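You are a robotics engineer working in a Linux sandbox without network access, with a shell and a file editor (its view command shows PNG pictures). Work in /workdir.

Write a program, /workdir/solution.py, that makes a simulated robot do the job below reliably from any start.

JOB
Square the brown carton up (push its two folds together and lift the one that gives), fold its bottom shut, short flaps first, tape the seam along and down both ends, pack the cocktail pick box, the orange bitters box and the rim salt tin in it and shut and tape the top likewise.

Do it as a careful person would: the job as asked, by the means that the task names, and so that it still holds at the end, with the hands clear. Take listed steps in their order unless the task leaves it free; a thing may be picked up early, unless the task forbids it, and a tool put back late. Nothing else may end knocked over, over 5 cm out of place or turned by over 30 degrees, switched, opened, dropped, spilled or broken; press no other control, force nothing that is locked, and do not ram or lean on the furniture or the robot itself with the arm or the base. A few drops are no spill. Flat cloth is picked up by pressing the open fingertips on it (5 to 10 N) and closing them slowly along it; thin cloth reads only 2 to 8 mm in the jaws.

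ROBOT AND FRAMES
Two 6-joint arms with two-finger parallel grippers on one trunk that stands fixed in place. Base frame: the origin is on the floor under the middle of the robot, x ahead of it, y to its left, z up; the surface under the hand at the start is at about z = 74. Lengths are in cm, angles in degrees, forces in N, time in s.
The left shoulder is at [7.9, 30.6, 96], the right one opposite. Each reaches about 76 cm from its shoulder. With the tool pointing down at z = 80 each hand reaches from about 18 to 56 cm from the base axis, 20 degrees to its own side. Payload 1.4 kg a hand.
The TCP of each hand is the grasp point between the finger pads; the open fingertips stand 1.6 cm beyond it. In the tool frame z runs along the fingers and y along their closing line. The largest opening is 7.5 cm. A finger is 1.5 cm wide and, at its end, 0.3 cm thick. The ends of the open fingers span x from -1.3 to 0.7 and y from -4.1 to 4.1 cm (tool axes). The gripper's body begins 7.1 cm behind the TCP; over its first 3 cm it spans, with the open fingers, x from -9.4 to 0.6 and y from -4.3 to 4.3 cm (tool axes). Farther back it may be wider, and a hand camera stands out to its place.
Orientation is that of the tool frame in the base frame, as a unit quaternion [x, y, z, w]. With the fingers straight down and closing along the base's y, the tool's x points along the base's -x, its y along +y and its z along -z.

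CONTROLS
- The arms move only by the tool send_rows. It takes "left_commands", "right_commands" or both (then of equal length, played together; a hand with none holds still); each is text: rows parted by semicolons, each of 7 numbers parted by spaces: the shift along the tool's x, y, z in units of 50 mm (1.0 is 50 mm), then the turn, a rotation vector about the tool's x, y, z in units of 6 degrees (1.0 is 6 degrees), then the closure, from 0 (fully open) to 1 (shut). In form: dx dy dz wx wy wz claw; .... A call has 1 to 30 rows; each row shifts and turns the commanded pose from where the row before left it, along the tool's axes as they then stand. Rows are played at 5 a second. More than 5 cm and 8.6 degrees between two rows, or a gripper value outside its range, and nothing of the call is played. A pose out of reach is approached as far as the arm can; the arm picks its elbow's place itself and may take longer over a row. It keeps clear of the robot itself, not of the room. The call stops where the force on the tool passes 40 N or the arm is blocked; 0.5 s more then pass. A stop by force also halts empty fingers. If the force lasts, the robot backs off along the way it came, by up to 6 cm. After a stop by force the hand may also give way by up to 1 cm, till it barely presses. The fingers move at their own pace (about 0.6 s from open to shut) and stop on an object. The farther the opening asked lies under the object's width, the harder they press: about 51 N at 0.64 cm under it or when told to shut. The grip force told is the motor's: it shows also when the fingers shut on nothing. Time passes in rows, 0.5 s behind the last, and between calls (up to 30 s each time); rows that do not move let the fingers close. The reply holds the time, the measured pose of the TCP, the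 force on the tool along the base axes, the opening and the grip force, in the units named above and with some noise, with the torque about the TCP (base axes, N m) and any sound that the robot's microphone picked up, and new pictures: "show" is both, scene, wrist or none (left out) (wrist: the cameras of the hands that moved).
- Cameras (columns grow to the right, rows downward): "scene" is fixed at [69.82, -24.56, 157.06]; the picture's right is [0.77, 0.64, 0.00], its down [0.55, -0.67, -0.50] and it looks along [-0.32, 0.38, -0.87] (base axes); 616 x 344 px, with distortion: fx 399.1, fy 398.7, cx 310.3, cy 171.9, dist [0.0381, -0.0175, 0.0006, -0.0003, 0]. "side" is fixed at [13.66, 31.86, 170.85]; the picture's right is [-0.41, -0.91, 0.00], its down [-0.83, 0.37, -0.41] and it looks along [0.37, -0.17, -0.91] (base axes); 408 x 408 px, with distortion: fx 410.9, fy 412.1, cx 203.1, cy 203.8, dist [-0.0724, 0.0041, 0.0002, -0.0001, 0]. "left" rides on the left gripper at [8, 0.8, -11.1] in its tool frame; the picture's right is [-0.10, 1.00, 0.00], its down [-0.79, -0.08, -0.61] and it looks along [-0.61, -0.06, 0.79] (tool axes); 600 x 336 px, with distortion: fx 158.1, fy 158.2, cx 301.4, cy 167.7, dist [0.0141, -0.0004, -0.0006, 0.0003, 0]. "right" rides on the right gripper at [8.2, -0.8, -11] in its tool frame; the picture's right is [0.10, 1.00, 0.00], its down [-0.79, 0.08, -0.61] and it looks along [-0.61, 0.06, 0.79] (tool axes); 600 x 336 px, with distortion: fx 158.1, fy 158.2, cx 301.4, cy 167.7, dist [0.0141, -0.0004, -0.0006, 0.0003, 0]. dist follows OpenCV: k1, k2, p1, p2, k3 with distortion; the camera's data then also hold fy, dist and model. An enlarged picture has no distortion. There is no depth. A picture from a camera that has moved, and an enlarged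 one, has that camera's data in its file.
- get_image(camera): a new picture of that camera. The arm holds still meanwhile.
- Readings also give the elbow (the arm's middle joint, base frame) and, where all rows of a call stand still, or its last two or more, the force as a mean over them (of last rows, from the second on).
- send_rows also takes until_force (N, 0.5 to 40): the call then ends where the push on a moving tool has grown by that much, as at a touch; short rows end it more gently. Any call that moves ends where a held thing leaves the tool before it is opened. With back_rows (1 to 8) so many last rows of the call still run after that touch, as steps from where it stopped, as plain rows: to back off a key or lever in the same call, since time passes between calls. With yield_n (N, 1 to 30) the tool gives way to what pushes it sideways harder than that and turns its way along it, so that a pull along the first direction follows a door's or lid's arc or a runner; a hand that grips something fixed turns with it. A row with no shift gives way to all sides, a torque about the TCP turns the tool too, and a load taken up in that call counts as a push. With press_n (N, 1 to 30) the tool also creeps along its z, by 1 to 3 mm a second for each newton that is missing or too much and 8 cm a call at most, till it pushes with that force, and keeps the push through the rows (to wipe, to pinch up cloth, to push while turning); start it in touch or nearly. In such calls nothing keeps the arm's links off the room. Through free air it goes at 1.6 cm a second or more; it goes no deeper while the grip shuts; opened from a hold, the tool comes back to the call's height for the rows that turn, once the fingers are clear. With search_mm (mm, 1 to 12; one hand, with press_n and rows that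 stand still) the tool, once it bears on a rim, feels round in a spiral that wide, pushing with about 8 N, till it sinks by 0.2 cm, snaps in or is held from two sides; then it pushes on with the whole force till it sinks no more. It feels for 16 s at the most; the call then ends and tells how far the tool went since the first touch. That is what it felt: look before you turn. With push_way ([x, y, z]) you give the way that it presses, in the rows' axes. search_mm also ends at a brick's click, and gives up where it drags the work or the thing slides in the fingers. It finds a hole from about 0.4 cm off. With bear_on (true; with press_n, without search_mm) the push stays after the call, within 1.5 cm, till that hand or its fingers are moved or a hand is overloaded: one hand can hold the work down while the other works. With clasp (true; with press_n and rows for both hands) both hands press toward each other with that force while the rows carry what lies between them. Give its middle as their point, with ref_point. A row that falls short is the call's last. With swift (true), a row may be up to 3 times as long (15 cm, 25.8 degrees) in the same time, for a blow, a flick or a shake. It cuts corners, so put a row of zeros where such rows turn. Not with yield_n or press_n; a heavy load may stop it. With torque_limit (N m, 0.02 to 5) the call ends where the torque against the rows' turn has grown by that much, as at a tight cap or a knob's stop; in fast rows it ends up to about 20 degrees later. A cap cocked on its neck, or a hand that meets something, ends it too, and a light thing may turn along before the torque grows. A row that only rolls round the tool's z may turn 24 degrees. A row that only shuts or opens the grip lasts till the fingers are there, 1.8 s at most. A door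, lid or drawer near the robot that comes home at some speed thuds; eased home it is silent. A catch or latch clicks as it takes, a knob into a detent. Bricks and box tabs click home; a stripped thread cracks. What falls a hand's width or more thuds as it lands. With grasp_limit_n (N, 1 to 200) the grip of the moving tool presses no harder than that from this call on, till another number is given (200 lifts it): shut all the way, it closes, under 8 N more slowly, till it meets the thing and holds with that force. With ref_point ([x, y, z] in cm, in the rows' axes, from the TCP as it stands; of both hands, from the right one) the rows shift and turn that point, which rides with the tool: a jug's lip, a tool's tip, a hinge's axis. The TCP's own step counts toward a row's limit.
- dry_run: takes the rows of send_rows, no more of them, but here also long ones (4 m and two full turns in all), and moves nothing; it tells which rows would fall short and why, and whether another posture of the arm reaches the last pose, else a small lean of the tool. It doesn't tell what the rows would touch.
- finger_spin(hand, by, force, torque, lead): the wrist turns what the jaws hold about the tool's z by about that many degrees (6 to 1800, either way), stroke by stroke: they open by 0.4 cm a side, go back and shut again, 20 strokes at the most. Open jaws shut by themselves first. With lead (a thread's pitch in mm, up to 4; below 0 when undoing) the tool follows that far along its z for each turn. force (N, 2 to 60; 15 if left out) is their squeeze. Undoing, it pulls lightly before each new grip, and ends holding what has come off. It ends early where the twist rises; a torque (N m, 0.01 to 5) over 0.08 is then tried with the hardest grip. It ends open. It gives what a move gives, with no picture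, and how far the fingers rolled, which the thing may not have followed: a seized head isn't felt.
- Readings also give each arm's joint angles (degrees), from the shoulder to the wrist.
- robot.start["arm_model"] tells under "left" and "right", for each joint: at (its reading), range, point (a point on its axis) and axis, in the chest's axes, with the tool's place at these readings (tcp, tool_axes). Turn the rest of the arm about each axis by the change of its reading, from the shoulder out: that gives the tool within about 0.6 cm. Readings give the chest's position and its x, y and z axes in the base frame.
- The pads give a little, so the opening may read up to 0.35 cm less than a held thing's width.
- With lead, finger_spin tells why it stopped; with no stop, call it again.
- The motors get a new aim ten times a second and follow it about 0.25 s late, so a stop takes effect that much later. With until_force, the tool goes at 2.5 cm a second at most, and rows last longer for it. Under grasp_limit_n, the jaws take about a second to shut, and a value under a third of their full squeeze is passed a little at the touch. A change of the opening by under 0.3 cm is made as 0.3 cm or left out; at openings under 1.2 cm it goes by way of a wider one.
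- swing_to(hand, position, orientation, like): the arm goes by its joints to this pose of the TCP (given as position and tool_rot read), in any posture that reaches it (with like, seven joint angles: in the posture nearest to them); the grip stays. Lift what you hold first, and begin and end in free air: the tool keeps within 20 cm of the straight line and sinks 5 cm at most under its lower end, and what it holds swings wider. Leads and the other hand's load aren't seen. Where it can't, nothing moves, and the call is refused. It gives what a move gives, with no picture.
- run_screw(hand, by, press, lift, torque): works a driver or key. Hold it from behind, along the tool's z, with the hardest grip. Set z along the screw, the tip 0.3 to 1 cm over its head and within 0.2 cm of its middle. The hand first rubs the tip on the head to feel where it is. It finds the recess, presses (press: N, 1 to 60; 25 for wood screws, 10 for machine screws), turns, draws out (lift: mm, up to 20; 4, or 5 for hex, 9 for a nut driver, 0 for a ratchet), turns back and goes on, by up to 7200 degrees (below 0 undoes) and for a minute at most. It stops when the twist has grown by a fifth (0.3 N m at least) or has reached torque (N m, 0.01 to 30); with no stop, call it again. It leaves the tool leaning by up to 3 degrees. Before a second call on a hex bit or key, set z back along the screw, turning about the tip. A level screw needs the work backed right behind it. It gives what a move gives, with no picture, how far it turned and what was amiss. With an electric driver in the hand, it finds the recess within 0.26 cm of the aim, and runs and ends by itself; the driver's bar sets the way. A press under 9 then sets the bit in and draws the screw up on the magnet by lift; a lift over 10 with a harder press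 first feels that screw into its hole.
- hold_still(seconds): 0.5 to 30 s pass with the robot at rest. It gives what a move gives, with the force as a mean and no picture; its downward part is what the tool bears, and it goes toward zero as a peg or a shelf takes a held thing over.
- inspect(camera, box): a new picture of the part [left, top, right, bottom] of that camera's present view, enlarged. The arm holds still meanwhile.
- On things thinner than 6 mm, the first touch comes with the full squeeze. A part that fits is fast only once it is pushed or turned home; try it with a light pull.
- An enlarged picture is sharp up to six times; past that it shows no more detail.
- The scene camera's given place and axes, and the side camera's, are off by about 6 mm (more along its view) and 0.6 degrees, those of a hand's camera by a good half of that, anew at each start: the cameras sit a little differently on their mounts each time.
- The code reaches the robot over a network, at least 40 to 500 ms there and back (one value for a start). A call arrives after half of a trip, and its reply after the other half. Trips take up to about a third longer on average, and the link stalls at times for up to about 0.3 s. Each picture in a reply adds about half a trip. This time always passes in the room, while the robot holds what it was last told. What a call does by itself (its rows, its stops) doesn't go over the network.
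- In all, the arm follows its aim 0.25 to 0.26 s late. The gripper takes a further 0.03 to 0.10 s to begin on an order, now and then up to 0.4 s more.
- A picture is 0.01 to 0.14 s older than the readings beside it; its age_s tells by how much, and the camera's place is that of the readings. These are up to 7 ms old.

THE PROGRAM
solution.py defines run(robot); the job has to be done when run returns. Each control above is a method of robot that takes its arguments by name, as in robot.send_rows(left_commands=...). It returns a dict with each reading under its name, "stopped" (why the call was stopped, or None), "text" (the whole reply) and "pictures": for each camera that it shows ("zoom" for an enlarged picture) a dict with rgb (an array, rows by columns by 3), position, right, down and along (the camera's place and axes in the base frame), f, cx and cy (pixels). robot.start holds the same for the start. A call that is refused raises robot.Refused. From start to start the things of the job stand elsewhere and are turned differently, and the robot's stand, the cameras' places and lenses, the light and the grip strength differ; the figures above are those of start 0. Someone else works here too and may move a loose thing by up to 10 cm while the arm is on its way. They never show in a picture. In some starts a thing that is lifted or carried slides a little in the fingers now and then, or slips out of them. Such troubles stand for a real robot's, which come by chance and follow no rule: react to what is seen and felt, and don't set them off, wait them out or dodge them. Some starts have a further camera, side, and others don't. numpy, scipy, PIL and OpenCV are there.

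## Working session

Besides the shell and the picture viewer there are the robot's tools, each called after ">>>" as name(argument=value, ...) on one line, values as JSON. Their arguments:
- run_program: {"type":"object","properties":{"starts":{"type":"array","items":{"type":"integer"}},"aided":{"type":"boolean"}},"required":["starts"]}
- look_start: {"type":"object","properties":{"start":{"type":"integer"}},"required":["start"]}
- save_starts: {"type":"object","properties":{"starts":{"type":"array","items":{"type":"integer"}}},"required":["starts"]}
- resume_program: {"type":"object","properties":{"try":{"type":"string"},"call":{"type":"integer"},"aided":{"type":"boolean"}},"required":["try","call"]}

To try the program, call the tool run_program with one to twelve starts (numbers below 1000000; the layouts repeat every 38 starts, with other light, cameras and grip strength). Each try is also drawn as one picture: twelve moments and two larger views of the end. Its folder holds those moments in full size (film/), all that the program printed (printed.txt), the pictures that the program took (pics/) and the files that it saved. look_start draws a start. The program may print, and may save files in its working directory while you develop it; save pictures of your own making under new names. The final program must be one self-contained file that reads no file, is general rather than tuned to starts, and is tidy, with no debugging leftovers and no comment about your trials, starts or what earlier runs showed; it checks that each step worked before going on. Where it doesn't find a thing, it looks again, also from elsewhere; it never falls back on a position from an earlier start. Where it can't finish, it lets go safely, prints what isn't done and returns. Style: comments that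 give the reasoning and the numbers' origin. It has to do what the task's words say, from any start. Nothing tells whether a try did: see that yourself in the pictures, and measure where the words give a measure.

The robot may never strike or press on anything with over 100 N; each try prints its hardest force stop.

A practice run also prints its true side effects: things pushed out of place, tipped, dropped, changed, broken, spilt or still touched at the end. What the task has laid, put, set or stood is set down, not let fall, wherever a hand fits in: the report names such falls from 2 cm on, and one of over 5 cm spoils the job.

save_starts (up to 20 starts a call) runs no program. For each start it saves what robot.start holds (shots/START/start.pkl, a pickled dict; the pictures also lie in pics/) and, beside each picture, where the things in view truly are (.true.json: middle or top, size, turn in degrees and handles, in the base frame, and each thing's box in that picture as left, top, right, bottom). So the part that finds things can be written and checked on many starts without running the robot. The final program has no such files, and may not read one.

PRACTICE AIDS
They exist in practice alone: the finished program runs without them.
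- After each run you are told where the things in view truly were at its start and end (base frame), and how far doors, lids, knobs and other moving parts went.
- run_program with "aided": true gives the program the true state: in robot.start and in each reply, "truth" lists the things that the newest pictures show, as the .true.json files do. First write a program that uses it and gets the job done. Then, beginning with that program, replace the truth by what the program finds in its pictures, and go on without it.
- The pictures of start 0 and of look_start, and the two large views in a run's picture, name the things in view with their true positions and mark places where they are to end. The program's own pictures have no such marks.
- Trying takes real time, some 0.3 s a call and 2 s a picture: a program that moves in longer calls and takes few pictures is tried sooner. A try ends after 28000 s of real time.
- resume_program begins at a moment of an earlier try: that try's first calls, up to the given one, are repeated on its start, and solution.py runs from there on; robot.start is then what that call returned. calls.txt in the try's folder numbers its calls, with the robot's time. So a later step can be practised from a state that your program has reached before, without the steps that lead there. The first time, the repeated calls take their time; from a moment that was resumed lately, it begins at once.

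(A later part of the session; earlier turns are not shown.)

```bash
cd /workdir; cat src/g_bench.py src/h_survey.py
```

```text
# ---------------------------------------------------------------- the workbench

# Drawn back over their shoulders, the arms hide little of the table.
PARKED = vec(-8, -25, 112, 62, 0, 0)
# The room that a ball likes to have: little at a fingertip, whose place is known best.
ROOM = np.concatenate([np.full((PART_OF < 4).sum(), 2.), np.clip(.3 + .1 * norm(HAND[:, :3] - TIP), 0, 1.5)])
STEPS = np.s_
ENOUGH = .2  # the least share of the room and the leeway it likes with which a move is made
FAIR = .45  # with this share, no better place for the work is looked for


def aligned_to(x, z):
    """The turn that takes a tool's x and z to these directions."""
    return pose(r=np.column_stack([x, np.cross(z, x), z]))


DOWN = aligned_to(-EX, -EZ)


def table_of(steps):
    """A list over steps of poses over options, as one table [option, step]."""
    return np.stack(np.broadcast_arrays(*steps), -3).reshape(-1, len(steps), 4, 4)


class Stroke:
    """The ways in which a hand might do its part of a step, in the frame of the thing it works on.

    tools[option, step] are the hand's poses, and for each step there is the thing's model, the
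    jaws' opening and the force that the point touch exerts. So many balls of each finger as
    touching says may meet the thing and the table. liking ranks options that all have room.
    grasps numbers the options by how the hand holds the thing. With slack, the hand may come that much nearer.
    """

    def __init__(self, tools, scenes, widths=0., forces=(0, 0, 0), touch=TIP, touching=2, liking=0., cargo=NOTHING,
                 grasps=0, slack=0.):
        options, steps = tools.shape[:2]
        self.widths, self.forces = np.zeros(steps) + widths, np.zeros((steps, 3)) + forces
        self.scenes, self.touch, self.cargo, self.slack = scenes, touch, cargo, slack
        self.shy = np.ones(len(RADII) + len(cargo), bool)
        self.shy[len(RADII):] = False
        for finger in (6, 7):
            self.shy[np.flatnonzero(PART_OF == finger)[:touching]] = False
        mine = np.flatnonzero(PART_OF >= 4)
        merit = np.ones(options)
        for step in np.random.default_rng(0).permutation(steps):
            left = merit > ENOUGH
            room = gaps(at(tools[left, step], hand_balls(self.widths[step])), scenes[step]) - HAND[:, 3] + slack
            through = room.min(1) < -.8  # more than the balls stand out from the real finger
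            merit[left] = np.minimum(merit[left], (room / ROOM[mine])[:, self.shy[mine]].min(1)) * ~through
        keep = merit > ENOUGH
        self.tools, self.merit, self.liking = tools[keep], merit[keep], (np.zeros(options) + liking)[keep]
        self.grasps = (np.zeros(options, int) + grasps)[keep]


class Plan:
    """One option of a stroke, for one arm, with the thing in the given frame (or frames, step by step)."""

    def __init__(self, hand, stroke, option, frames, merit, balls):
        self.hand, self.stroke, self.tools, self.merit = hand, stroke, stroke.tools[option], merit
        self.frames, self.grasp = np.broadcast_to(frames, self.tools.shape), stroke.grasps[option]
        self.liking, self.balls, self.radii = stroke.liking[option], balls, np.append(RADII, stroke.cargo[:, 3])


def liked(result):
    merit, plans = result
    return merit + sum(plan.liking for plan in plans)


def best_pair(plans, others):
    """The best two plans, for different hands, that can be played together, and their merit."""
    best = -1, -1, ()
    if plans and others:
        balls = np.array([other.balls for other in others], np.float32)
        merits, likings = np.array([(other.merit, other.liking) for other in others]).T
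        for plan in plans:
            hopeful = np.flatnonzero(np.minimum(plan.merit, merits) + plan.liking + likings > best[0] + .02)
            if len(hopeful):
                apart = gap_between(np.float32(plan.balls), plan.radii, balls[hopeful], others[0].radii).min(1)
                merit = np.minimum(np.minimum(plan.merit, merits[hopeful]), (apart - 1) / 2.5)
                score = np.where(merit > ENOUGH, merit + plan.liking + likings[hopeful], -1)
                if score.max() > best[0]:
                    best = score.max(), merit[score.argmax()], (plan, others[hopeful[score.argmax()]])
    return best[1:]


class Bench:
    """What stands where, and how the hands move among it."""

    def __init__(self, rig):
        self.rig, self.random = rig, np.random.default_rng(0)
        self.poses, self.models, self.walls, self.off_table = {}, dict(MODELS), [], []
        self.cargo, self.held, self.packed = {hand: NOTHING for hand in HANDS}, {}, {}
        self.folds = dict(opening=2, upper=OPEN, lower=OPEN)

    def solids(self, *left_out):
        return [part for name, t in self.poses.items() if name not in left_out for part in moved(t, self.models[name])]

    def body(self, hand):
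        return Body(self.rig.arms[hand], self.rig.opening(hand), self.cargo[hand])

    def plans(self, hand, stroke, frames, things=(CARTON,), most=120):
        """The stroke's options that the arm can follow, best first. The things are those it works with."""
        arm = self.rig.arms[hand]
        frames = np.broadcast_to(frames, stroke.tools.shape[1:])
        some = np.unique(np.linspace(0, len(frames) - 1, 6).round().astype(int))
        options = np.arange(len(stroke.tools))
        for step in some[[0, -1]]:
            options = options[arm.leeway(arm.joints(frames[step] @ stroke.tools[options, step])) > 8 * ENOUGH]
        q = arm.joints(frames @ stroke.tools[options])
        merit = np.minimum(stroke.merit[options], arm.leeway(q).min(1) / 8)
        merit[(np.abs(np.diff(q, axis=1)) > 40).any((1, 2))] = 0
        picks = np.argsort(-merit - stroke.liking[options] - .3 * self.random.random(len(q)))
        picks = picks[merit[picks] > ENOUGH][:most]
        if not len(picks):
            return []
        q, options = q[picks], options[picks]
        forces = (frames[:, :3, :3] @ stroke.forces[..., None])[..., 0]
        led = q + arm.torques(q, [(6, stroke.touch, forces)]) * (SOFTNESS + arm.flex)
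        body = Body(arm, stroke.widths[some], stroke.cargo)
        balls = body.balls(q[:, some])
        room = gaps(balls, self.solids(*things) + self.walls + CEILING)
        room[..., stroke.shy] = np.minimum(room, balls[..., 2] - TABLE)[..., stroke.shy]
        for i in {0, len(some) // 2, len(some) - 1}:
            thing, links = moved(frames[some[i]], stroke.scenes[some[i]]), body.part < 4
            slack = 3 * stroke.slack  # the links' balls are coarser than the hand's
            room[:, i, links] = np.minimum(room[:, i, links], gaps(balls[:, i, links], thing) + slack)
        room = (room - body.radii) / np.append(ROOM, np.ones(len(stroke.cargo)))
        merit = np.minimum.reduce([merit[picks], (arm.leeway(led).min(1) + 3) / 8, room[..., body.part > 0].min((1, 2)),
                                   own_gap(body, balls).min(1) / 2.5])
        return [Plan(hand, stroke, options[i], frames, merit[i], balls[i])
                for i in np.argsort(-merit - stroke.liking[options]) if merit[i] > ENOUGH]

    def room(self, hand):
        """The function that tells how much room the arm has in a posture."""
        body, other = self.body(hand), self.body(OTHER[hand])
        there, solids = other.balls(self.rig.aim[OTHER[hand]]), self.solids() + self.walls + TABLE_TOP + CEILING

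        def room(q):
            balls = body.balls(q)
            return np.minimum.reduce([(gaps(balls, solids) - body.radii)[..., body.part > 0].min(-1), own_gap(body, balls) + 1,
                                      gap_between(balls, body.radii, there, other.radii)])
        return room

    def go(self, hand, goal, speed=22., wanted=3.):
        if np.abs(goal - self.rig.aim[hand]).max() < .05:
            return
        path = route(self.rig.aim[hand], goal, self.room(hand), wanted, self.random)
        if path is None:
            raise Trouble(f"the {hand} arm finds no free way")
        self.rig.move({hand: np.repeat(path[1:], 2, 0)}, speed)  # a row's pause at each bend

    def grip(self, widths, **options):
        widths = {hand: width for hand, width in widths.items() if abs(width - self.rig.width[hand]) > .01}
        if widths:
            self.rig.move({hand: [self.rig.aim[hand]] for hand in widths}, widths=widths, rest=4, **options)

    def postures(self, plan):
        return self.rig.arms[plan.hand].joints(plan.frames @ plan.tools)

    def lag(self, plan):
        """How far the hand's working point is from where the plan ends."""
        touch = plan.stroke.touch
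        return norm(at(self.rig.tool(plan.hand), touch) - at(plan.frames[-1] @ plan.tools[-1], touch))

    def stand_by(self, hand, plan=None):
        """Draw the arm back, out of the plan's way, with its camera toward the carton as far as may be."""
        toward = angle(*(place(self.poses[CARTON]) - MOUNT[hand])[1::-1])
        lean, turn = choices((0, 25, 45), np.arange(0, 130, 10) * (1 if hand == LEFT else -1))
        q = PARKED + np.outer(toward - PARKED[0] + turn, (1, 0, 0, 0, 0, 0)) + np.outer(lean, (0, 1, -.5, 0, 0, 0))
        q = q[self.rig.arms[hand].leeway(q) > 5]
        body, room = self.body(hand), self.room(hand)(q)
        if plan:
            room = np.minimum(room, gap_between(body.balls(q)[:, None], body.radii, plan.balls, plan.radii).min(1) / 2)
        self.go(hand, q[np.minimum(room, 3.5).argmax()])

    def clear_way(self, plan):
        other = self.body(OTHER[plan.hand])
        if gap_between(plan.balls, plan.radii, other.balls(self.rig.aim[other.arm.hand]), other.radii).min() < 5:
            self.stand_by(other.arm.hand, plan)

    def ready(self, *plans):
        """Bring the hands to the beginnings of their plans, and an idle hand out of the way."""
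        self.grip({plan.hand: plan.stroke.widths[0] for plan in plans if plan.stroke.widths[0] < self.rig.width[plan.hand]})
        self.clear_way(plans[0])
        for plan in plans:
            self.go(plan.hand, self.postures(plan)[0])
        self.grip({plan.hand: plan.stroke.widths[0] for plan in plans})

    def play(self, plans, part=STEPS[1:], speed=5., **options):
        """Play that part of the plans' steps."""
        forces = {plan: (plan.frames[:, :3, :3] @ plan.stroke.forces[..., None])[part, :, 0] for plan in plans}
        self.rig.move({plan.hand: self.postures(plan)[part] for plan in plans}, speed,
                      {plan.hand: [(plan.stroke.touch, forces[plan])] for plan in plans},
                      {plan.hand: plan.stroke.widths[part] for plan in plans}, **options)


# ---------------------------------------------------------------- the survey

CAMERA = shift(8, 0, -11) @ ry(-37.5) @ rz(90)  # a hand's camera in the tool's frame


def lookouts(bench, hand, middle, count):
    """Postures, as unlike each other as may be, in which the hand's camera looks down at the middle."""
    rig = bench.rig
    q = bench.random.uniform(LOW + 12, HIGH - 12, (200000, 6))
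    q[:, 0] = angle(*(middle - MOUNT[hand])[1::-1]) + q[:, 0] / 3
    eyes = rig.arms[hand].tool(q) @ CAMERA
    x, y, z = at(inv(eyes), middle).T
    # The fingers fill the lower half of the picture.
    aimed = (np.abs(x) < .7 * z) & (np.abs(y + .45 * z) < .22 * z) & (z > 23) & (z < 45)
    sights = place(eyes) - middle
    q = q[aimed & (unit(sights)[:, 2] > .65) & (gaps(middle + sights / 4, TRUNK) > 3)]
    q = q[bench.room(hand)(q) > 3.5]
    chosen = list(q[:1])
    while len(chosen) < min(count, len(q)):
        chosen.append(q[norm((q[:, None] - chosen) / q.std(0)).min(1).argmax()])
    return chosen


def tour(bench, hand, middle, count):
    views, postures = [], lookouts(bench, hand, middle, count)
    while postures:
        bench.go(hand, postures.pop(norm(postures - bench.rig.aim[hand]).argmin()))
        views.append(bench.rig.view(hand))
    bench.go(hand, PARKED)
    return views


def aligned(view, flat):
    """The flat carton's outline in a view whose camera may be several degrees off; None if it does not show."""
    seeming, _ = find(FLAT, [view], place(flat), 8, heading(flat) + np.arange(-12, 13, 6))
    view.eye = flat @ inv(seeming) @ view.eye
    view.balls = at(flat @ inv(seeming), view.balls)
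    model = moved(flat, FLAT)
    for reach in (1.5, .8, .4, .3):
        outline = Outline(view, model).match(reach)
        x = solve(lambda x: outline.misses(model, view.eye @ nudge(x)), np.zeros(6), (2, 2, 2, 4, 4, 4), reach / 2)
        view.balls = at(view.eye @ nudge(x) @ inv(view.eye), view.balls)
        view.eye = view.eye @ nudge(x)
    agreed = (np.abs(outline.misses(model)) < .2).sum()
    return outline if agreed > max(50, .65 * len(outline.part)) else None


def adjust(bench, outlines, names, scales):
    """Fit the arms' faults, the fixed cameras' seats and the named things' places to the outlines."""
    rig, poses = bench.rig, [bench.poses[name] for name in names]
    cameras = list(HANDS) + list(rig.seats)
    x = [rig.arms[hand].faults - FAULTS for hand in HANDS] + list(rig.seats.values()) + [np.zeros(3 * len(names))]
    cuts = np.cumsum([len(part) for part in x])[:-1]
    spread = np.concatenate(2 * [FAULT_SPREADS] + len(rig.seats) * [(.6, .6, 1, .6, .6, .6)] + len(names) * [(3, 3, 10)])

    @functools.cache
    def model(slides):
        return [part for name, t, slide in zip(names, poses, np.reshape(slides, (-1, 3)))
                for part in moved(slid(t, slide), bench.models[name])]

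    @functools.cache
    def seen_by(camera, faults, slides):
        mine = [outline for outline in outlines if outline.view.camera == camera]
        if not mine:
            return []
        told = np.array([outline.view.told for outline in mine])
        if camera in HANDS:
            read = np.array([outline.view.stance[camera][0] for outline in mine])
            eyes = hand_eye(Arm(camera, FAULTS + faults), read, told)
        else:
            eyes = told @ nudge(faults)
        return np.concatenate([outline.misses(model(slides), eye) for outline, eye in zip(mine, eyes)])

    def misses(x):
        *faults, slides = map(tuple, np.split(x, cuts))
        return np.concatenate([seen_by(camera, mine, slides) for camera, mine in zip(cameras, faults)])

    x = np.concatenate(x)
    for scale in scales:
        x = solve(misses, x, spread, scale, noise=.7)  # neighbouring points err alike, so each counts for little
    left, right, *seats, slides = np.split(x, cuts)
    rig.recalibrate({LEFT: FAULTS + left, RIGHT: FAULTS + right}, dict(zip(rig.seats, seats)))
    bench.poses.update({name: slid(t, slide) for name, t, slide in zip(names, poses, slides.reshape(-1, 3))})


def refine(bench, views, reaches):
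    names = [name for name in bench.poses if name != LEAFLET]
    for reach in reaches:
        model, others = bench.solids(LEAFLET), bench.solids(*names)
        outlines = [Outline(view.settle(bench.rig.arms, bench.rig.seats), model, others).match(reach) for view in views]
        adjust(bench, outlines, names, [reach / 2])
    for view in views:
        view.settle(bench.rig.arms, bench.rig.seats)


def edge_points(model):
    return np.concatenate([at(t, shape.points) for shape, t in model if shape.colour])


def top_view(views, points):
    """The median colour that the views show at the points (0 where none does), and how many do."""
    seen = np.array([view.shows(points) for view in views])
    colours = np.sort([view.read(view.rgb, view.project(points)) for view in views] * seen[..., None], 0)
    count = seen.sum(0)
    return np.take_along_axis(colours, -1 - count[None, ..., None] // 2, 0)[0] + 5, count


def find_room(bench, views, free):
    """Find the two walls of the table's corner and the leaflet. Returns the direction toward the back wall."""
    points = ground((40, 0), 85, TABLE)
    top, count = top_view(views, points)
    near = gaps(points, bench.solids())
    grey = np.median(top[(near > 1.5) & (near < 5) & (count > 2)], 0)
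    shades = np.where(count[..., None] > 1, top / grey, np.nan)
    paint = (shades[..., 2] / shades[..., 1]).clip(1.08, 1.25)
    rise = np.nan_to_num(np.stack(np.gradient(paint), -1))

    def wall(direction):
        """The line, beyond what is known to be free, at which the table gives way to blue paint."""
        way = vec(cos(direction), sin(direction), 0)
        nearest = int((free @ way).max())
        sums = np.bincount(np.maximum(np.int32(points @ way + .5) - nearest, 0).ravel(), (rise @ way[:2]).ravel(), 2)[1:]
        return sums.max(), nearest + 1 + sums.argmax()

    lines, ahead = [wall(direction) for direction in range(360)], int(heading(bench.poses[CARTON]))
    back = max(range(ahead - 55, ahead + 56), key=lambda direction: lines[direction][0] + lines[direction + 90][0])
    bench.walls = [beyond(direction, lines[direction][1]) for direction in (back, back + 90)]

    # The leaflet's foot is a white bar, 44 cm long, with grey table before it and at both its ends.
    white = np.nan_to_num(shades.min(-1) - 1).clip(0, .6)
    possible = (gaps(points, bench.walls) > 10) & (at(rz(-back), points - place(bench.poses[CARTON]))[..., 0] > 10)
    best = []
    for turn in range(back - 50, back + 51, 2):
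        x, y, _ = at(rz(-turn), ground((0, 0), 28, 0)).transpose(2, 0, 1)
        bar = (np.abs(x - 1.5) < 1.5) & (np.abs(y) < 22)
        rim = (np.abs(x + 1) < 2.5) & (np.abs(y) < 27) & ((x < -.5) | (np.abs(y) > 23))
        scores = possible * cv2.filter2D(white, -1, bar / bar.sum() - rim / rim.sum())
        best.append((scores.max(), turn, points.reshape(-1, 3)[scores.argmax()]))
    _, turn, foot = max(best)
    bench.poses[LEAFLET] = pose(foot) @ rz(turn) @ shift(-1, 0, 0)  # its lowest strip lies in shadow
    return back


def find_things(bench, views):
    """Add those of the gun, the goods and their boards that show in the views.

    Returns the likeliest places of those that do not show well enough.
    """
    middle, missing = place(bench.poses[CARTON]), {}
    for name in (PICKS, SALT, BITTERS, TAPE_GUN):
        if name not in bench.poses:
            t, share = find(MODELS[name], views, middle + (BOARD + RESTS[name]) * EZ, 62, TURNS[name], bench.solids())
            note(name, share)
            if share > .3:
                bench.poses[name] = t
            else:
                missing[name] = place(t)
    for name, load in ((GUN_BOARD, TAPE_GUN), (GIFT_BOARD, PICKS)):
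        if not missing:
            near = vec(*place(bench.poses[load])[:2], TABLE + BOARD / 2)
            bench.poses[name], _ = find(MODELS[name], views, near, 12, range(0, 180, 8), bench.solids())
    return missing


def survey(bench):
    """Find everything, and learn from the pictures how far the arms are from where they are read."""
    rig = bench.rig
    free = [bench.body(hand).balls(q) for hand in HANDS for q in (rig.aim[hand], PARKED)]
    rig.move({hand: [PARKED] for hand in HANDS}, 22)
    views = [rig.view(camera) for camera in rig.seats]
    flat, share = find(FLAT, views[:1], vec(35, 0, TABLE), 45, range(-80, 81, 8))
    bench.poses[CARTON], bench.models[CARTON] = flat, FLAT
    # Until the room is known, the arms stay high over ground that is known to be free.
    free = np.concatenate(free + [edge_points(moved(flat, FLAT)), list(itertools.product((-6, 14), (-41, 41), [0]))])
    bench.walls = [beyond(a, (free @ (cos(a), sin(a), 0)).max() + 7) for a in range(0, 360, 20)]
    bench.walls += moved(shift(0, 0, 7), TABLE_TOP)
    middle = place(flat)
    views += [view for hand in HANDS for view in tour(bench, hand, middle, 10)]
    outlines = [outline for outline in (aligned(view, flat) for view in views) if outline]
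    for hand in 2 * HANDS:
        if sum(outline.view.camera == hand for outline in outlines) < 5:
            views += (more := tour(bench, hand, middle, 6))
            outlines += [outline for outline in (aligned(view, flat) for view in more) if outline]
    if min(sum(outline.view.camera == hand for outline in outlines) for hand in HANDS) < 3:
        raise Trouble("the flat carton is not found")
    adjust(bench, outlines, [CARTON], (3, 1, .3))
    refine(bench, views, (1.5, 1, .4))

    back = find_room(bench, views, free)
    room, front = rz(back), at(rz(-back), edge_points(bench.solids()))[:, 0].min()
    # In the side wall, from 30 cm before the table, is a door, which needs 17 cm of room.
    side_wall = at(inv(room) @ bench.walls[1][1], -50 * EX)[1]
    walls = bench.walls + [(Shape((50, 17, 100)), room @ shift(front - 32 - 50, side_wall, 100))]
    bench.walls = walls + moved(shift(0, 0, 10), TABLE_TOP)
    missing = {}
    for aside, deeper in ((33, 3), (45, 10), (25, 20)):
        count = len(views)
        for target in [middle + at(room, (deeper, side * aside, 0)) for side in (1, -1)] + list(missing.values()):
            views += tour(bench, LEFT if at(inv(room), target - middle)[1] > 0 else RIGHT, target, 3)
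        missing = find_things(bench, views[:22:3] + views[count:])
        if not missing:
            break
    else:
        raise Trouble("not found: " + ", ".join(missing))
    refine(bench, views, (.8, .4, .3))
    # The table reaches at least as far as what lies on it. Past the job's things, others may lie.
    lying = at(inv(room), edge_points(bench.solids(TAPE_GUN)))
    bench.off_table = [beyond(back + 180, -lying[:, 0].min())]
    bench.walls = walls + [(Shape((200, 50, 6)), room @ shift(0, lying[:, 1].min() - 62, TABLE + 6))]
    set_carton(bench, bench.poses[CARTON] @ LYING)
```

```bash
cd /workdir; cat src/i_carton.py src/j_square.py
```

```text
# ---------------------------------------------------------------- keeping track of the carton

def set_carton(bench, frame=None, **folds):
    """Note where the carton is and how it is folded (the arguments of carton_model)."""
    bench.folds.update(folds)
    bench.models[CARTON] = carton_model(**bench.folds)
    if frame is not None:
        bench.poses[CARTON] = frame


def turn_frame(bench, turn):
    """Count the carton's walls from its other side, if the turn is 180 degrees."""
    set_carton(bench, bench.poses[CARTON] @ rz(turn), upper=np.roll(bench.folds["upper"], turn // 90))


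def pictures(bench):
    return [bench.rig.view(camera) for camera in (*bench.rig.seats, *HANDS)]


def look(bench, flaps=(), skew=1., alternatives=()):
    """Find the carton anew, with the angles of these upper flaps; skew is the doubt about its squareness.

    The alternatives are other ways in which it may stand or be folded. A flap seen against the
    carton has no outline, so an alternative has to match clearly better than what is expected.
    """
    views, others, results = pictures(bench), bench.solids(CARTON), []
    spread = [2, 2, 8, skew] + [10 if i in flaps else .01 for i in range(4)]

    def try_out(frame, opening, upper, lower, doubt=.05):
        x, share, count = fit(lambda x: moved(slid(frame, x), carton_model(opening + x[3], upper + x[4:], lower)),
                              spread, views, others)
        results.append((share * (count > 40) - doubt, slid(frame, x), dict(opening=opening + x[3], upper=upper + x[4:], lower=lower)))

    states = [{"frame": bench.poses[CARTON], **bench.folds, **change} for change in (dict(doubt=0), *alternatives)]
    for state in states:
        try_out(**state)
    for state in states:
        if max(map(first, results)) < .55:
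            level = pose(r=state["frame"][:3, :3])
            model = moved(level, carton_model(state["opening"], state["upper"], state["lower"]))
            for guess in guesses(model, views, place(state["frame"]), 22, range(-88, 89, 8), others):
                try_out(**state | dict(frame=guess @ level))
    if flaps:  # every fold gets its turn in the place that was found
        found = max(results, key=first)[1]
        for state in states:
            try_out(**state | dict(frame=found))
    share, frame, folds = max(results, key=first)
    note('look', vec(*map(first, results)) * 10, (place(frame) - place(bench.poses[CARTON]))[:2], folds['opening'], folds['upper'][list(flaps)], cerr(frame, folds['opening']))
    if share < .35:
        raise Trouble("the carton does not look as it should")
    set_carton(bench, frame, **folds)
    return views


def lowest(frames, points):
    return at(frames, points)[..., 2].min(-1)


def resting(bench, frame):
    return shift(0, 0, TABLE - lowest(frame, edge_points(bench.models[CARTON]))) @ frame


def spots(bench, frame, turns):
    """Places where the carton, level as in this frame and turned by the turns, stands free; the nearest first."""
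    x, y, turn = choices(range(20, 63, 3), range(-45, 46, 3), turns)
    frames = shift(x, y, frame[2, 3]) @ rz(turn) @ pose(r=frame[:3, :3])
    frames = frames[np.argsort(norm(place(frames) - place(frame)) + np.abs(wrap(turn)) / 8)]
    frames = frames[steady(bench, frames)]
    return frames[carton_room(bench, frames) > 2]


def steady(bench, frames):
    return gaps(at(frames, edge_points(bench.models[CARTON][:4])[::4]), bench.off_table).min(-1) > 0


def carton_room(bench, frames):
    return gaps(at(frames, edge_points(bench.models[CARTON])[::5]), bench.solids(CARTON) + bench.walls + TRUNK).min(-1)


def best_of(candidates, judges, good=.85):
    """The candidate whose worst merit is highest, or the first that is good, and that merit."""
    best, judges = (None, ENOUGH), list(judges)
    for candidate in candidates:
        worst = 1
        for judge in judges:
            worst = min(worst, judge(candidate))
            if worst <= best[1]:
                judges.insert(0, judges.pop(judges.index(judge)))  # it is likely to turn down the next one too
                break
        else:
            best = candidate, worst
            if worst >= good:
                break
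    return best


def best_plan(bench, stroke, frames, hands=HANDS, **options):
    """The merit of the best plan for either hand, and that plan, in a tuple."""
    plans = [plan for hand in hands for plan in bench.plans(hand, stroke, frames, **options)[:1]]
    best = max(plans, key=lambda plan: plan.merit + plan.liking, default=None)
    return (best.merit, (best,)) if best else (-1, ())


def both_plans(bench, strokes, frames, most=60):
    """The merit of the best plans for the left and the right hand's stroke, and those plans."""
    right = bench.plans(RIGHT, strokes[1], frames, most=most)
    return best_pair(right and bench.plans(LEFT, strokes[0], frames, most=most), right)


def begin(bench, planner, what, **doubts):
    """Bring the hands to the carton, and see that it has stayed put meanwhile. Returns their plans."""
    for _ in range(4):
        frame = bench.poses[CARTON]
        merit, plans = planner(frame)
        if not plans:
            raise Trouble(f"the hands cannot get at the carton to {what}")
        note(what, merit, [plan.hand for plan in plans])
        bench.ready(*plans)
        look(bench, **doubts)
        change = bench.poses[CARTON] @ inv(frame)
        if max(norm(place(change @ t) - place(t)) for _, t in moved(frame, bench.models[CARTON])) < 1.2:
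            for plan in plans:
                plan.frames = change @ plan.frames
            return plans
    raise Trouble("the carton does not stay put")


# ---------------------------------------------------------------- carrying the carton

def tips_at(x, y, z, turn):
    """The tool, turned so, with the fingertips at that point."""
    return shift(x, y, z) @ turn @ pose(-TIP)


def pinch(bench, wall, point, scenes):
    """Shut fingertips press a wall, level with the point. With no flap folded, more than 4 N shears the carton."""
    around, tilt, flip = choices(range(0, 360, 15), (38, 50, 65, 80), (0, 180))
    turn = rx(around) @ ry(-tilt) @ rz(90 + flip) @ DOWN
    off, frame = np.array([2.5] + 10 * [.35] + [2.5]), wall_frame(wall, bench.folds["opening"])
    _, y, z = point @ frame[:3, :3]
    return Stroke(table_of([frame @ tips_at(-gap, y, z, turn) for gap in off]), scenes,
                  forces=np.outer((4.5 + 3 * len(bench.packed)) * (off < 1), frame[:3, 0]))


def carrier(bench, turn=0):
    """The planner for carrying the carton between both hands from one frame to another.

    It is pinched toward the side that is to be on top, so that its own weight swings it by
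    that turn about its length.
    """
    model, level = bench.models[CARTON], bench.poses[CARTON] @ ry(turn)
    # The fingertips' friction stops the swing some degrees short.
    point, points = (level @ ry(turn / 15))[2, :3] * (4.5, 0, 3.1), edge_points(model)
    swings = pose(point) @ ry(-turn * np.linspace(1.4, -.6, 12).clip(0, 1)) @ pose(-point)
    walls = [wall for wall in range(4) if wall % 2 or not turn and abs(level[2, 2]) > .5]
    pinches = {wall: pinch(bench, wall, point, [moved(swing, model) for swing in swings]) for wall in walls}

    def plan(start, goal):
        held = start @ inv(swings[0])
        way = np.concatenate([[held], between(held, goal, 7)])
        for height in (1.2, 7):
            lifted = shift(0, 0, np.maximum.accumulate(TABLE + height - lowest(way @ swings[2:-2], points))) @ way
            if carton_room(bench, lifted @ swings[2:-2]).min() > min(1, carton_room(bench, start) - .1):
                frames = np.concatenate([[held, held], lifted, [shift(0, 0, -.15) @ goal] * 2])
                return max([both_plans(bench, (pinches[wall], pinches[(wall + 2) % 4]), frames) for wall in walls], key=first)
        return -1, ()
    return plan


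def carry(bench, planner):
    plans = begin(bench, planner, "carry it")
    bench.play(plans, STEPS[:2], speed=4)
    bench.play(plans, STEPS[2:-2], speed=8)
    note(ctruth())
    bench.play(plans, STEPS[-2:-1], speed=4)
    bench.play(plans, STEPS[-1:], speed=4)
    start, goal = bench.poses[CARTON], resting(bench, plans[0].frames[-1])
    set_carton(bench, goal)
    look(bench, skew=5, alternatives=[dict(frame=frame) for frame in (start, *resting(bench, goal @ ry(vec(90, -90))))])


def position(bench, planning):
    """Unless a step can be done where the carton is, carry it to where it can. planning(bench) is its planner.

    Where the wrists cannot turn the carton that far in one go, it is set down on the way.
    """
    for _ in range(5):
        frame, planner, carrying = bench.poses[CARTON], planning(bench), carrier(bench)
        if (merit := planner(frame)[0]) > FAIR:
            break
        goal, better = best_of(spots(bench, frame, range(-90, 91, 10)),
                               [lambda goal: planner(goal)[0], lambda goal: carrying(goal, goal)[0] + .2], .7)
        note('position', merit, better, goal is not None and (place(goal)[:2], round(heading(goal, 1) - 90), round(heading(frame, 1) - 90)))
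        if goal is None or better < merit + .1:
            break
        stops = [goal, *spots(bench, goal, range(-60, 61, 15))[:400]]
        stop, _ = best_of(stops, [lambda stop: carrying(frame, stop)[0]], FAIR)
        if stop is None:
            break
        carry(bench, lambda start: carrying(start, stop))
    return planning(bench)


def tipping(bench):
    """The planner for a quarter turn about the carton's length that raises the end which is to be shut."""
    carriers = {turn: carrier(bench, turn) for turn in (90, -90)
                if (bench.poses[CARTON] @ ry(turn) - bench.poses[CARTON])[2, 2] > .5}

    def plan(frame):
        goals = [(carrying, resting(bench, frame @ ry(turn))) for turn, carrying in carriers.items()]
        return max([carrying(frame, goal) for carrying, goal in goals if steady(bench, goal)], key=first, default=(-1, ()))
    return plan


def stand_up(bench):
    while bench.poses[CARTON][2, 2] < .5:
        carry(bench, position(bench, tipping))


# ---------------------------------------------------------------- squaring up
# These strokes are laid out on the table under the carton's lower long wall, with y along the
# flat carton. Its left fold lies on the table; the right one stands 0.6 cm off it, and gives.

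RIGHT_CREASE = vec(0, -10.5, THICK)
RELEASE = 5  # the number of steps in which a squeeze lets go


def in_the_folds(opening, clear=0):
    """Where the tips sit, as (y, z). Past square, the carton rocks up on its right crease."""
    left = RIGHT_CREASE + at(rx(max(opening - 90, 0)), 21 * EY) + (0, .4 + clear, .1 + clear)
    right = RIGHT_CREASE + at(rx(-min(opening, 90)), -15 * EY) + (0, -.2 - clear, -.1 + clear / 2)
    return left[1:], right[1:]


@functools.cache
def squeeze(hand, start):
    """Push on the folds with 15 N, lift the right one, and follow the folds as they near each other.

    The creases spring back by a third, so the carton is pressed past square, to their stop at 135 degrees.
    """
    if start < 8:
        steps = [(2, 0, (11.8, 3), (-26.9, 3)), (2, 0, (11.4, .4), (-26.7, .7)), (2, 0, (11.2, 0), (-26, .7)),
                 (2, 6, (11.2, 0), (-25.3, .7)), (2, 15, (11.2, 0), (-25.3, .7)), (12, 15, (11.2, 0), (-25.3, 3.7))]
    else:
        steps = [(start, 0, *in_the_folds(start, 2.5)), (start, 0, *in_the_folds(start))]
    steps += [(opening, max(3, 10 - opening / 9), *in_the_folds(opening))
              for opening in (20, 35, 50, 70, 90, 105, 120, 135) if opening > start]
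    steps += [(135, 12, *in_the_folds(135))] + [(opening, 0, *in_the_folds(opening)) for opening in (135, 120, 105, 90)]
    steps.append((90, 0, *in_the_folds(85, 3)))
    side = 1 if hand == LEFT else -1
    yaw, pitch, tilt, flip = choices((-20, 0, 20), range(-45, 46, 15), (33, 42), (0, 180))
    table, tools, scenes, forces = pose(ahead_of_middle(start)) @ inv(LYING), [], [], []
    for opening, force, *tips in steps:
        mine, other = np.array(tips)[::side]
        lean = tilt + (hand == LEFT) * min(opening, 90) / 12
        tools.append(table @ tips_at(0, *mine, rz(yaw) @ ry(pitch) @ rx(-side * lean) @ rz(flip) @ DOWN))
        rocked = pose(RIGHT_CREASE) @ rx(max(opening - 90, 0)) @ pose(-RIGHT_CREASE)
        scenes.append(moved(table @ rocked @ LYING @ pose(-ahead_of_middle(opening)), carton_model(opening)))
        forces.append(force * unit(vec(0, *(other - mine))) @ LYING[:3, :3])
    return Stroke(table_of(tools), scenes, forces=forces, touching=4,
                  liking=-np.abs(yaw) / 150 - np.abs(pitch) / 150 - (tilt - 33) / 100)


@functools.cache
def drag():
    """Both open fingertips press on the flat carton, and take it along."""
    x, y, yaw, pitch = choices((0, 4, 8), (-4.5, 0, 4.5, 9.5), range(0, 360, 20), (-15, 0, 20, 40))
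    heights = np.array([3.5] + 8 * [1.1] + [3.5])
    return Stroke(table_of([inv(LYING) @ tips_at(x, y, z, rz(yaw) @ ry(-pitch) @ DOWN) for z in heights]),
                  len(heights) * [carton_model(2)], 7., np.outer(-8 * (heights < 2), LYING[2, :3]),
                  liking=-np.hypot(x, y) / 50 - np.abs(pitch) / 200)


def opened(bench, frame, opening):
    """The carton's frame once it has opened that far, with its lower wall where it is."""
    return frame @ pose(ahead_of_middle(bench.folds["opening"]) - ahead_of_middle(opening))


def squeezing(bench, frame):
    merit, plans = both_plans(bench, [squeeze(hand, round(bench.folds["opening"])) for hand in HANDS], frame)
    room = min(gaps(at(opened(bench, frame, opening), edge_points(carton_model(opening))), bench.solids(CARTON) + TRUNK).min()
               for opening in (45, 90))
    return min(merit + sum(plan.liking for plan in plans), room / 1.5), plans


def dragging(bench, start, goal):
    way = between(start, goal, 7)
    if carton_room(bench, way).min() < min(1, carton_room(bench, start) - .1):
        return -1, ()
    return best_plan(bench, drag(), np.concatenate([[start, start], way, [goal]]), most=40)


def slide_clear(bench):
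    """Slide the flat carton to where both hands can get at its folds, if they cannot here."""
    for _ in range(3):
        frame = bench.poses[CARTON]
        merit = squeezing(bench, frame)[0]
        if merit > .5:
            return
        goal, better = best_of(spots(bench, frame, range(-60, 61, 10)),
                               [lambda goal: squeezing(bench, goal)[0], lambda goal: dragging(bench, frame, goal)[0]])
        note('slide', merit, better, place(frame), goal is not None and place(goal))
        if goal is None or better < merit + .15:
            return
        plans = begin(bench, lambda start: dragging(bench, start, goal), "slide it")
        bench.play(plans, STEPS[:2], speed=4)
        bench.play(plans, STEPS[2:])
        set_carton(bench, plans[0].frames[-1])
        look(bench)


def square_up(bench):
    seconds = 2
    for height in (0, .3, -.2, .1, .2, -.1, 0, 0):  # the right fold is only 0.7 cm thick, and may be missed
        if bench.folds["opening"] < 8:
            slide_clear(bench)
        plans = begin(bench, lambda frame: squeezing(bench, frame), "square it up")
        plans[1].frames = shift(0, 0, height) @ plans[1].frames
        bench.play(plans, STEPS[:-RELEASE], speed=4.5)
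        bench.rig.robot.hold_still(seconds=seconds)  # the creases set with time
        note(ctruth())
        bench.play(plans, STEPS[-RELEASE:], speed=7)
        look(bench, skew=10, alternatives=[dict(frame=opened(bench, bench.poses[CARTON], opening), opening=opening)
                                           for opening in (85, 20, 40, 55, 70, 100)])
        if bench.folds["opening"] > 88:
            return
        seconds = min(seconds + 90 - bench.folds["opening"], 30) if bench.folds["opening"] > 70 else seconds
    if bench.folds["opening"] < 80:
        raise Trouble("the carton does not stay square")
```

```bash
cd /workdir; cat src/k_fold.py src/l_handle.py
```

```text
# ---------------------------------------------------------------- folding
# These strokes are laid out at a flap's hinge, with x pointing into the carton and z up.

# The shut fingers are a pyramid. These are its edges, from the tip.
RIDGES = np.array([(x, y, -3.9) for x in (0, -4.4) for y in (-1.4, 1.4)])
CREASE = (35, 22, 35, 22)  # N cm that hold a flap shut
OVERLAP = 2.2  # how far from a flap's edge it is touched
LEVEL, DUCKED = 93, 112  # how far a long flap is folded, and a short one held down meanwhile
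LETTING_GO = 3  # the number of steps in which a fold ends


def hinge_frame(flap):
    return wall_frame(flap) @ shift(0, 0, HINGE[flap])


def folded(folds, flap, fold):
    return [fold if i == flap else other for i, other in enumerate(folds)]


def springs_to(depth):
    """Where a flap comes to rest after it has been held at that angle for some seconds."""
    return .6 * depth


def any_way(tilts):
    """Turns of the tool, with its axis so far from straight down."""
    toward, tilt, roll = choices(range(0, 360, 30), tilts, range(0, 360, 30))
    return rz(toward) @ ry(tilt) @ rz(roll) @ DOWN


def leaning(turn):
    """How far the fingers' foremost ridge leans toward +x."""
    ridges = at(turn, RIDGES)
    return angle(ridges[..., 0], ridges[..., 2]).max(-1)


def folding(flap, upper, lower, depth, places=(-3, 0, 3)):
    """The strokes that fold a flap down to depth degrees: one for the flap, one that backs the opposite wall.

    Far past level, the jaws straddle the wall and nip the flap against it.
    """
    start, rest, straddle = min(upper[flap], 0), springs_to(depth), depth > 135
    folds = [start, start, *np.linspace(start, depth, int((depth - start) / 13) + 2), max(rest, 80), rest, rest]
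    if straddle:
        lean, last, pitch, flip, y = choices((-25, 0, 25, 45), (-8, 0, 8), range(-48, 49, 12), (90, 270), (-4.5, -2, 0, 2, 4.5))
        upright = rx(pitch) @ rz(flip) @ DOWN
    else:
        upright = any_way((8, 22, 36, 50, 65))
        way, lean, y = choices(range(len(upright)), (-25, 0, 25), places)
        upright, last = upright[way.astype(int)], 0
    tools, widths, forces = [], [], []
    for step, fold in enumerate(folds):
        pushing, off = 1 < step < len(folds) - LETTING_GO, 2.2 * (step in (0, 1, len(folds) - 1))
        share = np.interp(fold, (20, 80), (0, 1)) if step < len(folds) - LETTING_GO else 1
        turn = ry(share * last + (1 - share) * lean) @ upright
        # A ridge that leans over the flap meets its edge before the tip meets its face.
        slope = 90 - np.clip(leaning(turn), fold, max(fold, 80))
        x, _, z = at(ry(fold), (-.3, 0, FLAP)) + at(ry(max(fold, 30)), -off * EX)
        widths.append(straddle * np.interp(fold, (100, 130, 165), (6.6, 4.4, 1.3)))
        overlap = np.interp(fold, (100, 155), (OVERLAP, 4))
        x, z = x - overlap * cos(slope), z - overlap * sin(slope)
        inner = np.sign(turn[:, 0, 1]) * widths[-1] / 2
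        tools.append(hinge_frame(flap) @ tips_at(x, y, z, turn) @ shift(0, -inner, 0))
        forces.append(pushing * CREASE[flap] * min(.2 + (fold - start) / 70, 1) / (FLAP - overlap) * at(ry(fold), EX))
    scenes = [carton_model(90, folded(upper, flap, fold), lower) for fold in folds]
    push = Stroke(table_of(tools), scenes, widths, forces @ hinge_frame(flap)[:3, :3].T, touching=6,
                  liking=-np.abs(y) / 30 - np.abs(last) / 80 - np.abs(lean) / 400)
    turn, offs = any_way((10, 30, 50, 70)), [2.5] + (len(folds) - 2) * [.6] + [2.5]
    turn = turn[leaning(turn) < 36]
    hook = np.tan(np.radians(np.maximum(leaning(turn), 0)))
    back = Stroke(table_of([hinge_frame(flap - 2) @ tips_at(-off - 2 * hook, 0, -2, turn) for off in offs]), scenes, touching=6, liking=-hook / 3,
                  forces=np.outer(np.maximum(np.array(forces)[:, 0], 0), hinge_frame(flap - 2)[:3, 0]))
    return push, back


def ducking(flap, y, back):
    """Back the wall opposite a long flap with one finger, while the other holds down the short flap at y."""
    pitch, lean, yaw, flip = choices(range(20, 71, 7), (-20, -10, 0, 10), (-20, -10, 0, 10, 20), (90, 270))
    turn = ry(lean) @ rz(yaw) @ rx(np.sign(y) * pitch) @ rz(flip) @ DOWN
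    stages = np.array([0, 1] + (len(back.scenes) - 4) * [2] + [1, 0])  # straight down at last, or the carton is dragged along
    low = HINGE[1] - HINGE[0] + at(ry(DUCKED), (-.3, 0, 10.7 - abs(y)))[2]
    tools = [hinge_frame(flap - 2) @ tips_at(*tip, turn) @ shift(0, -2 * np.sign(turn[:, 0, 1]), 0)
             for tip in ((2, -1.7 * y, 3.5), (2.4, -y, 2), (3.2, -y, low))]
    return Stroke(table_of(tools)[:, stages], back.scenes, 4., back.forces - np.outer(stages == 2, 6 * EZ),
                  touching=7, slack=.3, liking=-np.abs(lean) / 60 - np.abs(yaw) / 100)


def pinning(flap, scenes):
    """Press a long flap shut, and with it the short ones. The carton is then held by its friction on the table."""
    turn = any_way((8, 22, 36, 50))
    turn = turn[leaning(turn) < 36]
    folds = np.array([28, 65] + (len(scenes) - 4) * [90] + [65, 28])
    return Stroke(table_of([hinge_frame(flap) @ tips_at(*at(ry(fold), (-.3, 0, 4)), turn) for fold in folds]), scenes,
                  forces=np.outer(np.interp(folds, (55, 90), (0, 13)), -EZ), touching=4)


def either_way(bench, strokes, frame):
    """The merit of the best plans for two strokes, whichever hand takes which, and those plans."""
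    return max([both_plans(bench, strokes[::way], frame) for way in (1, -1)], key=liked)


def fold_planner(bench, flap, depth):
    """Over the tall goods, short flap 3 cannot be creased far enough to stay down by itself."""
    upper, lower = bench.folds["upper"], bench.folds["lower"]
    if flap % 2 or not bench.packed:
        push, back = folding(flap, upper, lower, depth)
    elif is_down(bench, flap - 2, LEVEL):
        push, back = folding(flap, upper, lower, depth, [0])
        back = pinning(flap - 2, back.scenes)
    else:
        y = 7.2 * (1 - flap)
        push, back = folding(flap, folded(upper, 3, DUCKED), lower, depth, [.9 * y])
        back = ducking(flap, y, back)
    return lambda frame: either_way(bench, (push, back), frame)


def is_down(bench, flap, depth):
    return bench.folds["upper"][flap] > min(springs_to(depth) - 14, 50)  # lower down, its angle hardly shows


def fold_down(bench, flap, depth):
    """Fold a flap, and tell whether it has stayed down."""
    plans = begin(bench, position(bench, lambda bench: fold_planner(bench, flap, depth)), "fold it")
    bench.play(plans, STEPS[:-LETTING_GO])
    bench.rig.robot.hold_still(seconds=7)  # the crease sets with time
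    note(ctruth())
    bench.play(plans, STEPS[-LETTING_GO:])
    upper = bench.folds["upper"]
    kept = upper if flap % 2 else np.maximum(upper, (0, 88, 0, 88))  # a long flap keeps the short ones down
    set_carton(bench, upper=folded(kept, flap, springs_to(depth)))
    look(bench, [flap], 3, [dict(upper=folded(upper, flap, fold)) for fold in (3, 25)])
    return is_down(bench, flap, depth)


def fold_pair(bench, depths):
    """Fold two opposite flaps to their depths, the handier one first."""
    tight = 2 * (bench.folds["opening"] < 90)  # the long flap toward which short flap 1 is skewed
    flaps = sorted(depths, key=lambda flap: (flap == tight) / 2 - fold_planner(bench, flap, depths[flap])(bench.poses[CARTON])[0])
    return all(fold_down(bench, flap, depths[flap]) for flap in flaps)


def fold_shut(bench):
    """The long flaps jam on short ones that stand up at all, so these are creased as far as the goods allow."""
    for _ in range(5):
        standing = {flap: LEVEL for flap in (0, 2) if not is_down(bench, flap, LEVEL)}
        if len(standing) < 2 or fold_pair(bench, {1: 150, 3: 116} if bench.packed else {1: 156, 3: 156}):
            if fold_pair(bench, standing):
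                return
    raise Trouble("a flap does not stay folded")


def turn_over(bench):
    set_carton(bench, bench.poses[CARTON] @ ry(180), opening=180 - bench.folds["opening"], upper=OPEN, lower=SHUT)
    stand_up(bench)


# ---------------------------------------------------------------- taking up and setting down

GUN_WEIGHT, GUN_MIDDLE = 3.6, vec(2.5, -.5, 0)
LIFT = 5.


class Slipped(Trouble):
    """A thing is not, or no longer, in the fingers."""


def locate(bench, name, hand=None):
    """Find a loose thing anew; if it does not show from here, look for it with that hand's camera."""
    views = pictures(bench)
    for _ in range(3):
        t, model, others = bench.poses[name], bench.models[name], bench.solids(name)
        x, share, count = fit(lambda x: moved(slid(t, x), model), (2, 2, 10), views, others)
        results = [(share * (count > 15), slid(t, x))]
        if first(results[0]) < .5:
            results += [find(model, views, vec(*place(t)[:2], TABLE + base + RESTS[name]), 16, TURNS[name], others)[::-1]
                        for base in (BOARD, 0)]
        share, t = max(results, key=first)
        note('locate', name, share, len(results), terr(name, t))
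        if share > .35:
            bench.poses[name] = t
            return
        views += tour(bench, hand or min(HANDS, key=lambda hand: norm(MOUNT[hand] - place(t))), place(bench.poses[name]), 3)
    raise Trouble(f"the {name} is lost from sight")


def grasping(name, tools, liking=0., grasps=None):
    """Come down on a thing with open jaws. Played backward, it is letting go."""
    above = shift(0, 0, LIFT) @ tools
    return Stroke(table_of([above, shift(0, 0, LIFT / 2) @ tools, tools]), 3 * [MODELS[name]], min(WIDTHS[name] + 2.6, WIDE),
                  touching=10, liking=liking, grasps=np.arange(len(tools)) if grasps is None else grasps)


@functools.cache
def grasp_tools(name):
    """The ways to hold a thing, as the tool's poses in its frame, and how they are liked."""
    along, heights = {TAPE_GUN: ((-6.5, -8, -10), [-1.6]), PICKS: (np.arange(-3, 3.1, .75), [-.3]),
                      BITTERS: (range(-3, 4), (-.4, .7)), SALT: ([-.2], (-.4, .6))}[name]
    x, z, yaw, pitch = choices(along, heights, (0, 180)[:1 + (name == TAPE_GUN)], (-50, -40, -30, -20, -10, *range(0, 33, 4)))
    return (tips_at(x, HANDLE_Y * (name == TAPE_GUN), z, rz(yaw) @ ry(pitch) @ DOWN),
            -np.abs(pitch) / 300 - np.abs(x) / 40 - (z - z.min()) / 12)


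@functools.cache
def any_grasp(name):
    tools, liking = grasp_tools(name)
    grasps, alike = choices(range(len(tools)), range(0, 360, {TAPE_GUN: 360, SALT: 20}.get(name, 180)))
    grasps = grasps.astype(int)
    return grasping(name, rz(alike) @ tools[grasps], liking[grasps], grasps)


def matching(takes, leaves):
    """The merit of the best plans for taking and for leaving a thing that hold it alike, and those plans."""
    best = {plan.grasp: plan for plan in leaves[::-1]}
    pairs = [(plan, best[plan.grasp]) for plan in takes if plan.grasp in best]
    return max([(min(a.merit, b.merit), (a, b)) for a, b in pairs], key=liked, default=(-1, ()))


def reach_for(bench, name, planner):
    """Bring a hand over the thing, and see that it has stayed put meanwhile. Returns the planner's plans."""
    for _ in range(4):
        t = bench.poses[name]
        merit, plans = planner(t)
        if not plans:
            break
        note('take', name, merit, plans[0].hand)
        bench.ready(plans[0])
        locate(bench, name, plans[0].hand)
        change = bench.poses[name] @ inv(t)
        if norm(at(change @ t, BALLS[name][:, :3]) - at(t, BALLS[name][:, :3])).max() < 1.2:
            plans[0].frames = change @ plans[0].frames
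            bench.ready(plans[0])
            return plans
    raise Slipped(f"the {name} has been moved")


def take(bench, name, plan):
    rig, hand, t = bench.rig, plan.hand, bench.poses[name]
    bench.play([plan])
    bench.grip({hand: 0}, grasp_limit_n=200 if name == TAPE_GUN else 15)  # the goods' boxes are thin
    held = inv(plan.frames[-1] @ plan.tools[-1]) @ t
    bench.held[hand] = name, held
    if not holds(bench, hand):
        del bench.held[hand]
        bench.grip({hand: WIDE})
        bench.play([plan], STEPS[::-1])
        raise Slipped(f"the fingers have missed the {name}")
    del bench.poses[name]
    bench.cargo[hand] = cargo_of(name, held)
    if name == TAPE_GUN:
        rig.borne[hand] = [(at(held, GUN_MIDDLE), GUN_WEIGHT * EZ)]
    rig.move({hand: bench.postures(plan)[::-1]}, 5)


def cargo_of(name, held):
    return np.column_stack([at(held, BALLS[name][:, :3]), BALLS[name][:, 3]])


def holds(bench, hand):
    return abs(bench.rig.opening(hand) - WIDTHS[bench.held[hand][0]] + .1) < .5


def let_go(bench, hand, width):
    name, held = bench.held.pop(hand)
    bench.cargo[hand], bench.rig.borne[hand] = NOTHING, []
    bench.rig.move({hand: [bench.rig.aim[hand]]}, 4)
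    bench.grip({hand: width})


def set_down(bench, plan):
    hand, name = plan.hand, bench.held[plan.hand][0]
    bench.clear_way(plan)
    bench.go(hand, bench.postures(plan)[0], 15)
    bench.rig.move({hand: bench.postures(plan)}, 4)
    let_go(bench, hand, plan.stroke.widths[-1])
    bench.poses[name] = plan.frames[-1]
    bench.play([plan], STEPS[::-1], 8)


def fetching(bench, name, hand, start):
    """The planner for taking the thing from the start to some goal."""
    def plans(t):
        return bench.plans(hand, any_grasp(name), t, [name], 200)

    takes = plans(start)
    return lambda goal: matching(takes, takes and plans(goal))


def transfer(bench, name, goal):
    plans = reach_for(bench, name, lambda t: max([fetching(bench, name, hand, t)(goal) for hand in HANDS], key=liked))
    take(bench, name, plans[0])
    set_down(bench, plans[1])
    locate(bench, name)


def resting_places(bench, name):
    """Poses in which the thing lies free, wholly on a board or wholly on the table; the nearest first."""
    t, balls = bench.poses[name], BALLS[name]
    x, y, turn, base = choices(range(-30, 31, 2), range(-30, 31, 2), range(-180, 180, 15) if name != SALT else [0], (0, BOARD))
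    poses = shift(t[0, 3] + x, t[1, 3] + y, TABLE + base + RESTS[name]) @ rz(heading(t) + turn)
    order = np.argsort(np.hypot(x, y) + np.abs(turn) / 15)
    poses, base = poses[order], base[order]
    points, foot = at(poses, balls[:, :3]), balls[:, 3] > RESTS[name] - .1
    off_boards = gaps(points[:, foot] * (1, 1, 0) + TABLE * EZ, bench.solids(*set(bench.poses) - {GUN_BOARD, GIFT_BOARD}))
    steady = np.where(base > 0, off_boards.max(1) < .1, (off_boards - balls[foot, 3]).min(1) > 1.5)
    steady &= gaps(points[:, foot], bench.off_table).min(1) > 4
    room = gaps(points, bench.solids(name, GUN_BOARD, GIFT_BOARD) + bench.walls + TRUNK) - balls[:, 3]
    return poses[steady & (room.min(1) > 3)]


def within_reach(bench, name, judge):
    """If the judge does not like where the thing lies, lay it where it does."""
    t = bench.poses[name]
    if (merit := judge(t)) < .45:
        fetchers = [fetching(bench, name, hand, t) for hand in HANDS]
        goal, better = best_of(resting_places(bench, name)[:3000],
                               [judge, lambda goal: max(fetch(goal)[0] for fetch in fetchers)], .7)
        note('fetch', name, merit, better, goal is not None and (place(goal) - place(t), heading(goal) - heading(t)))
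        if goal is not None and better > merit + .1:
            transfer(bench, name, goal)
```

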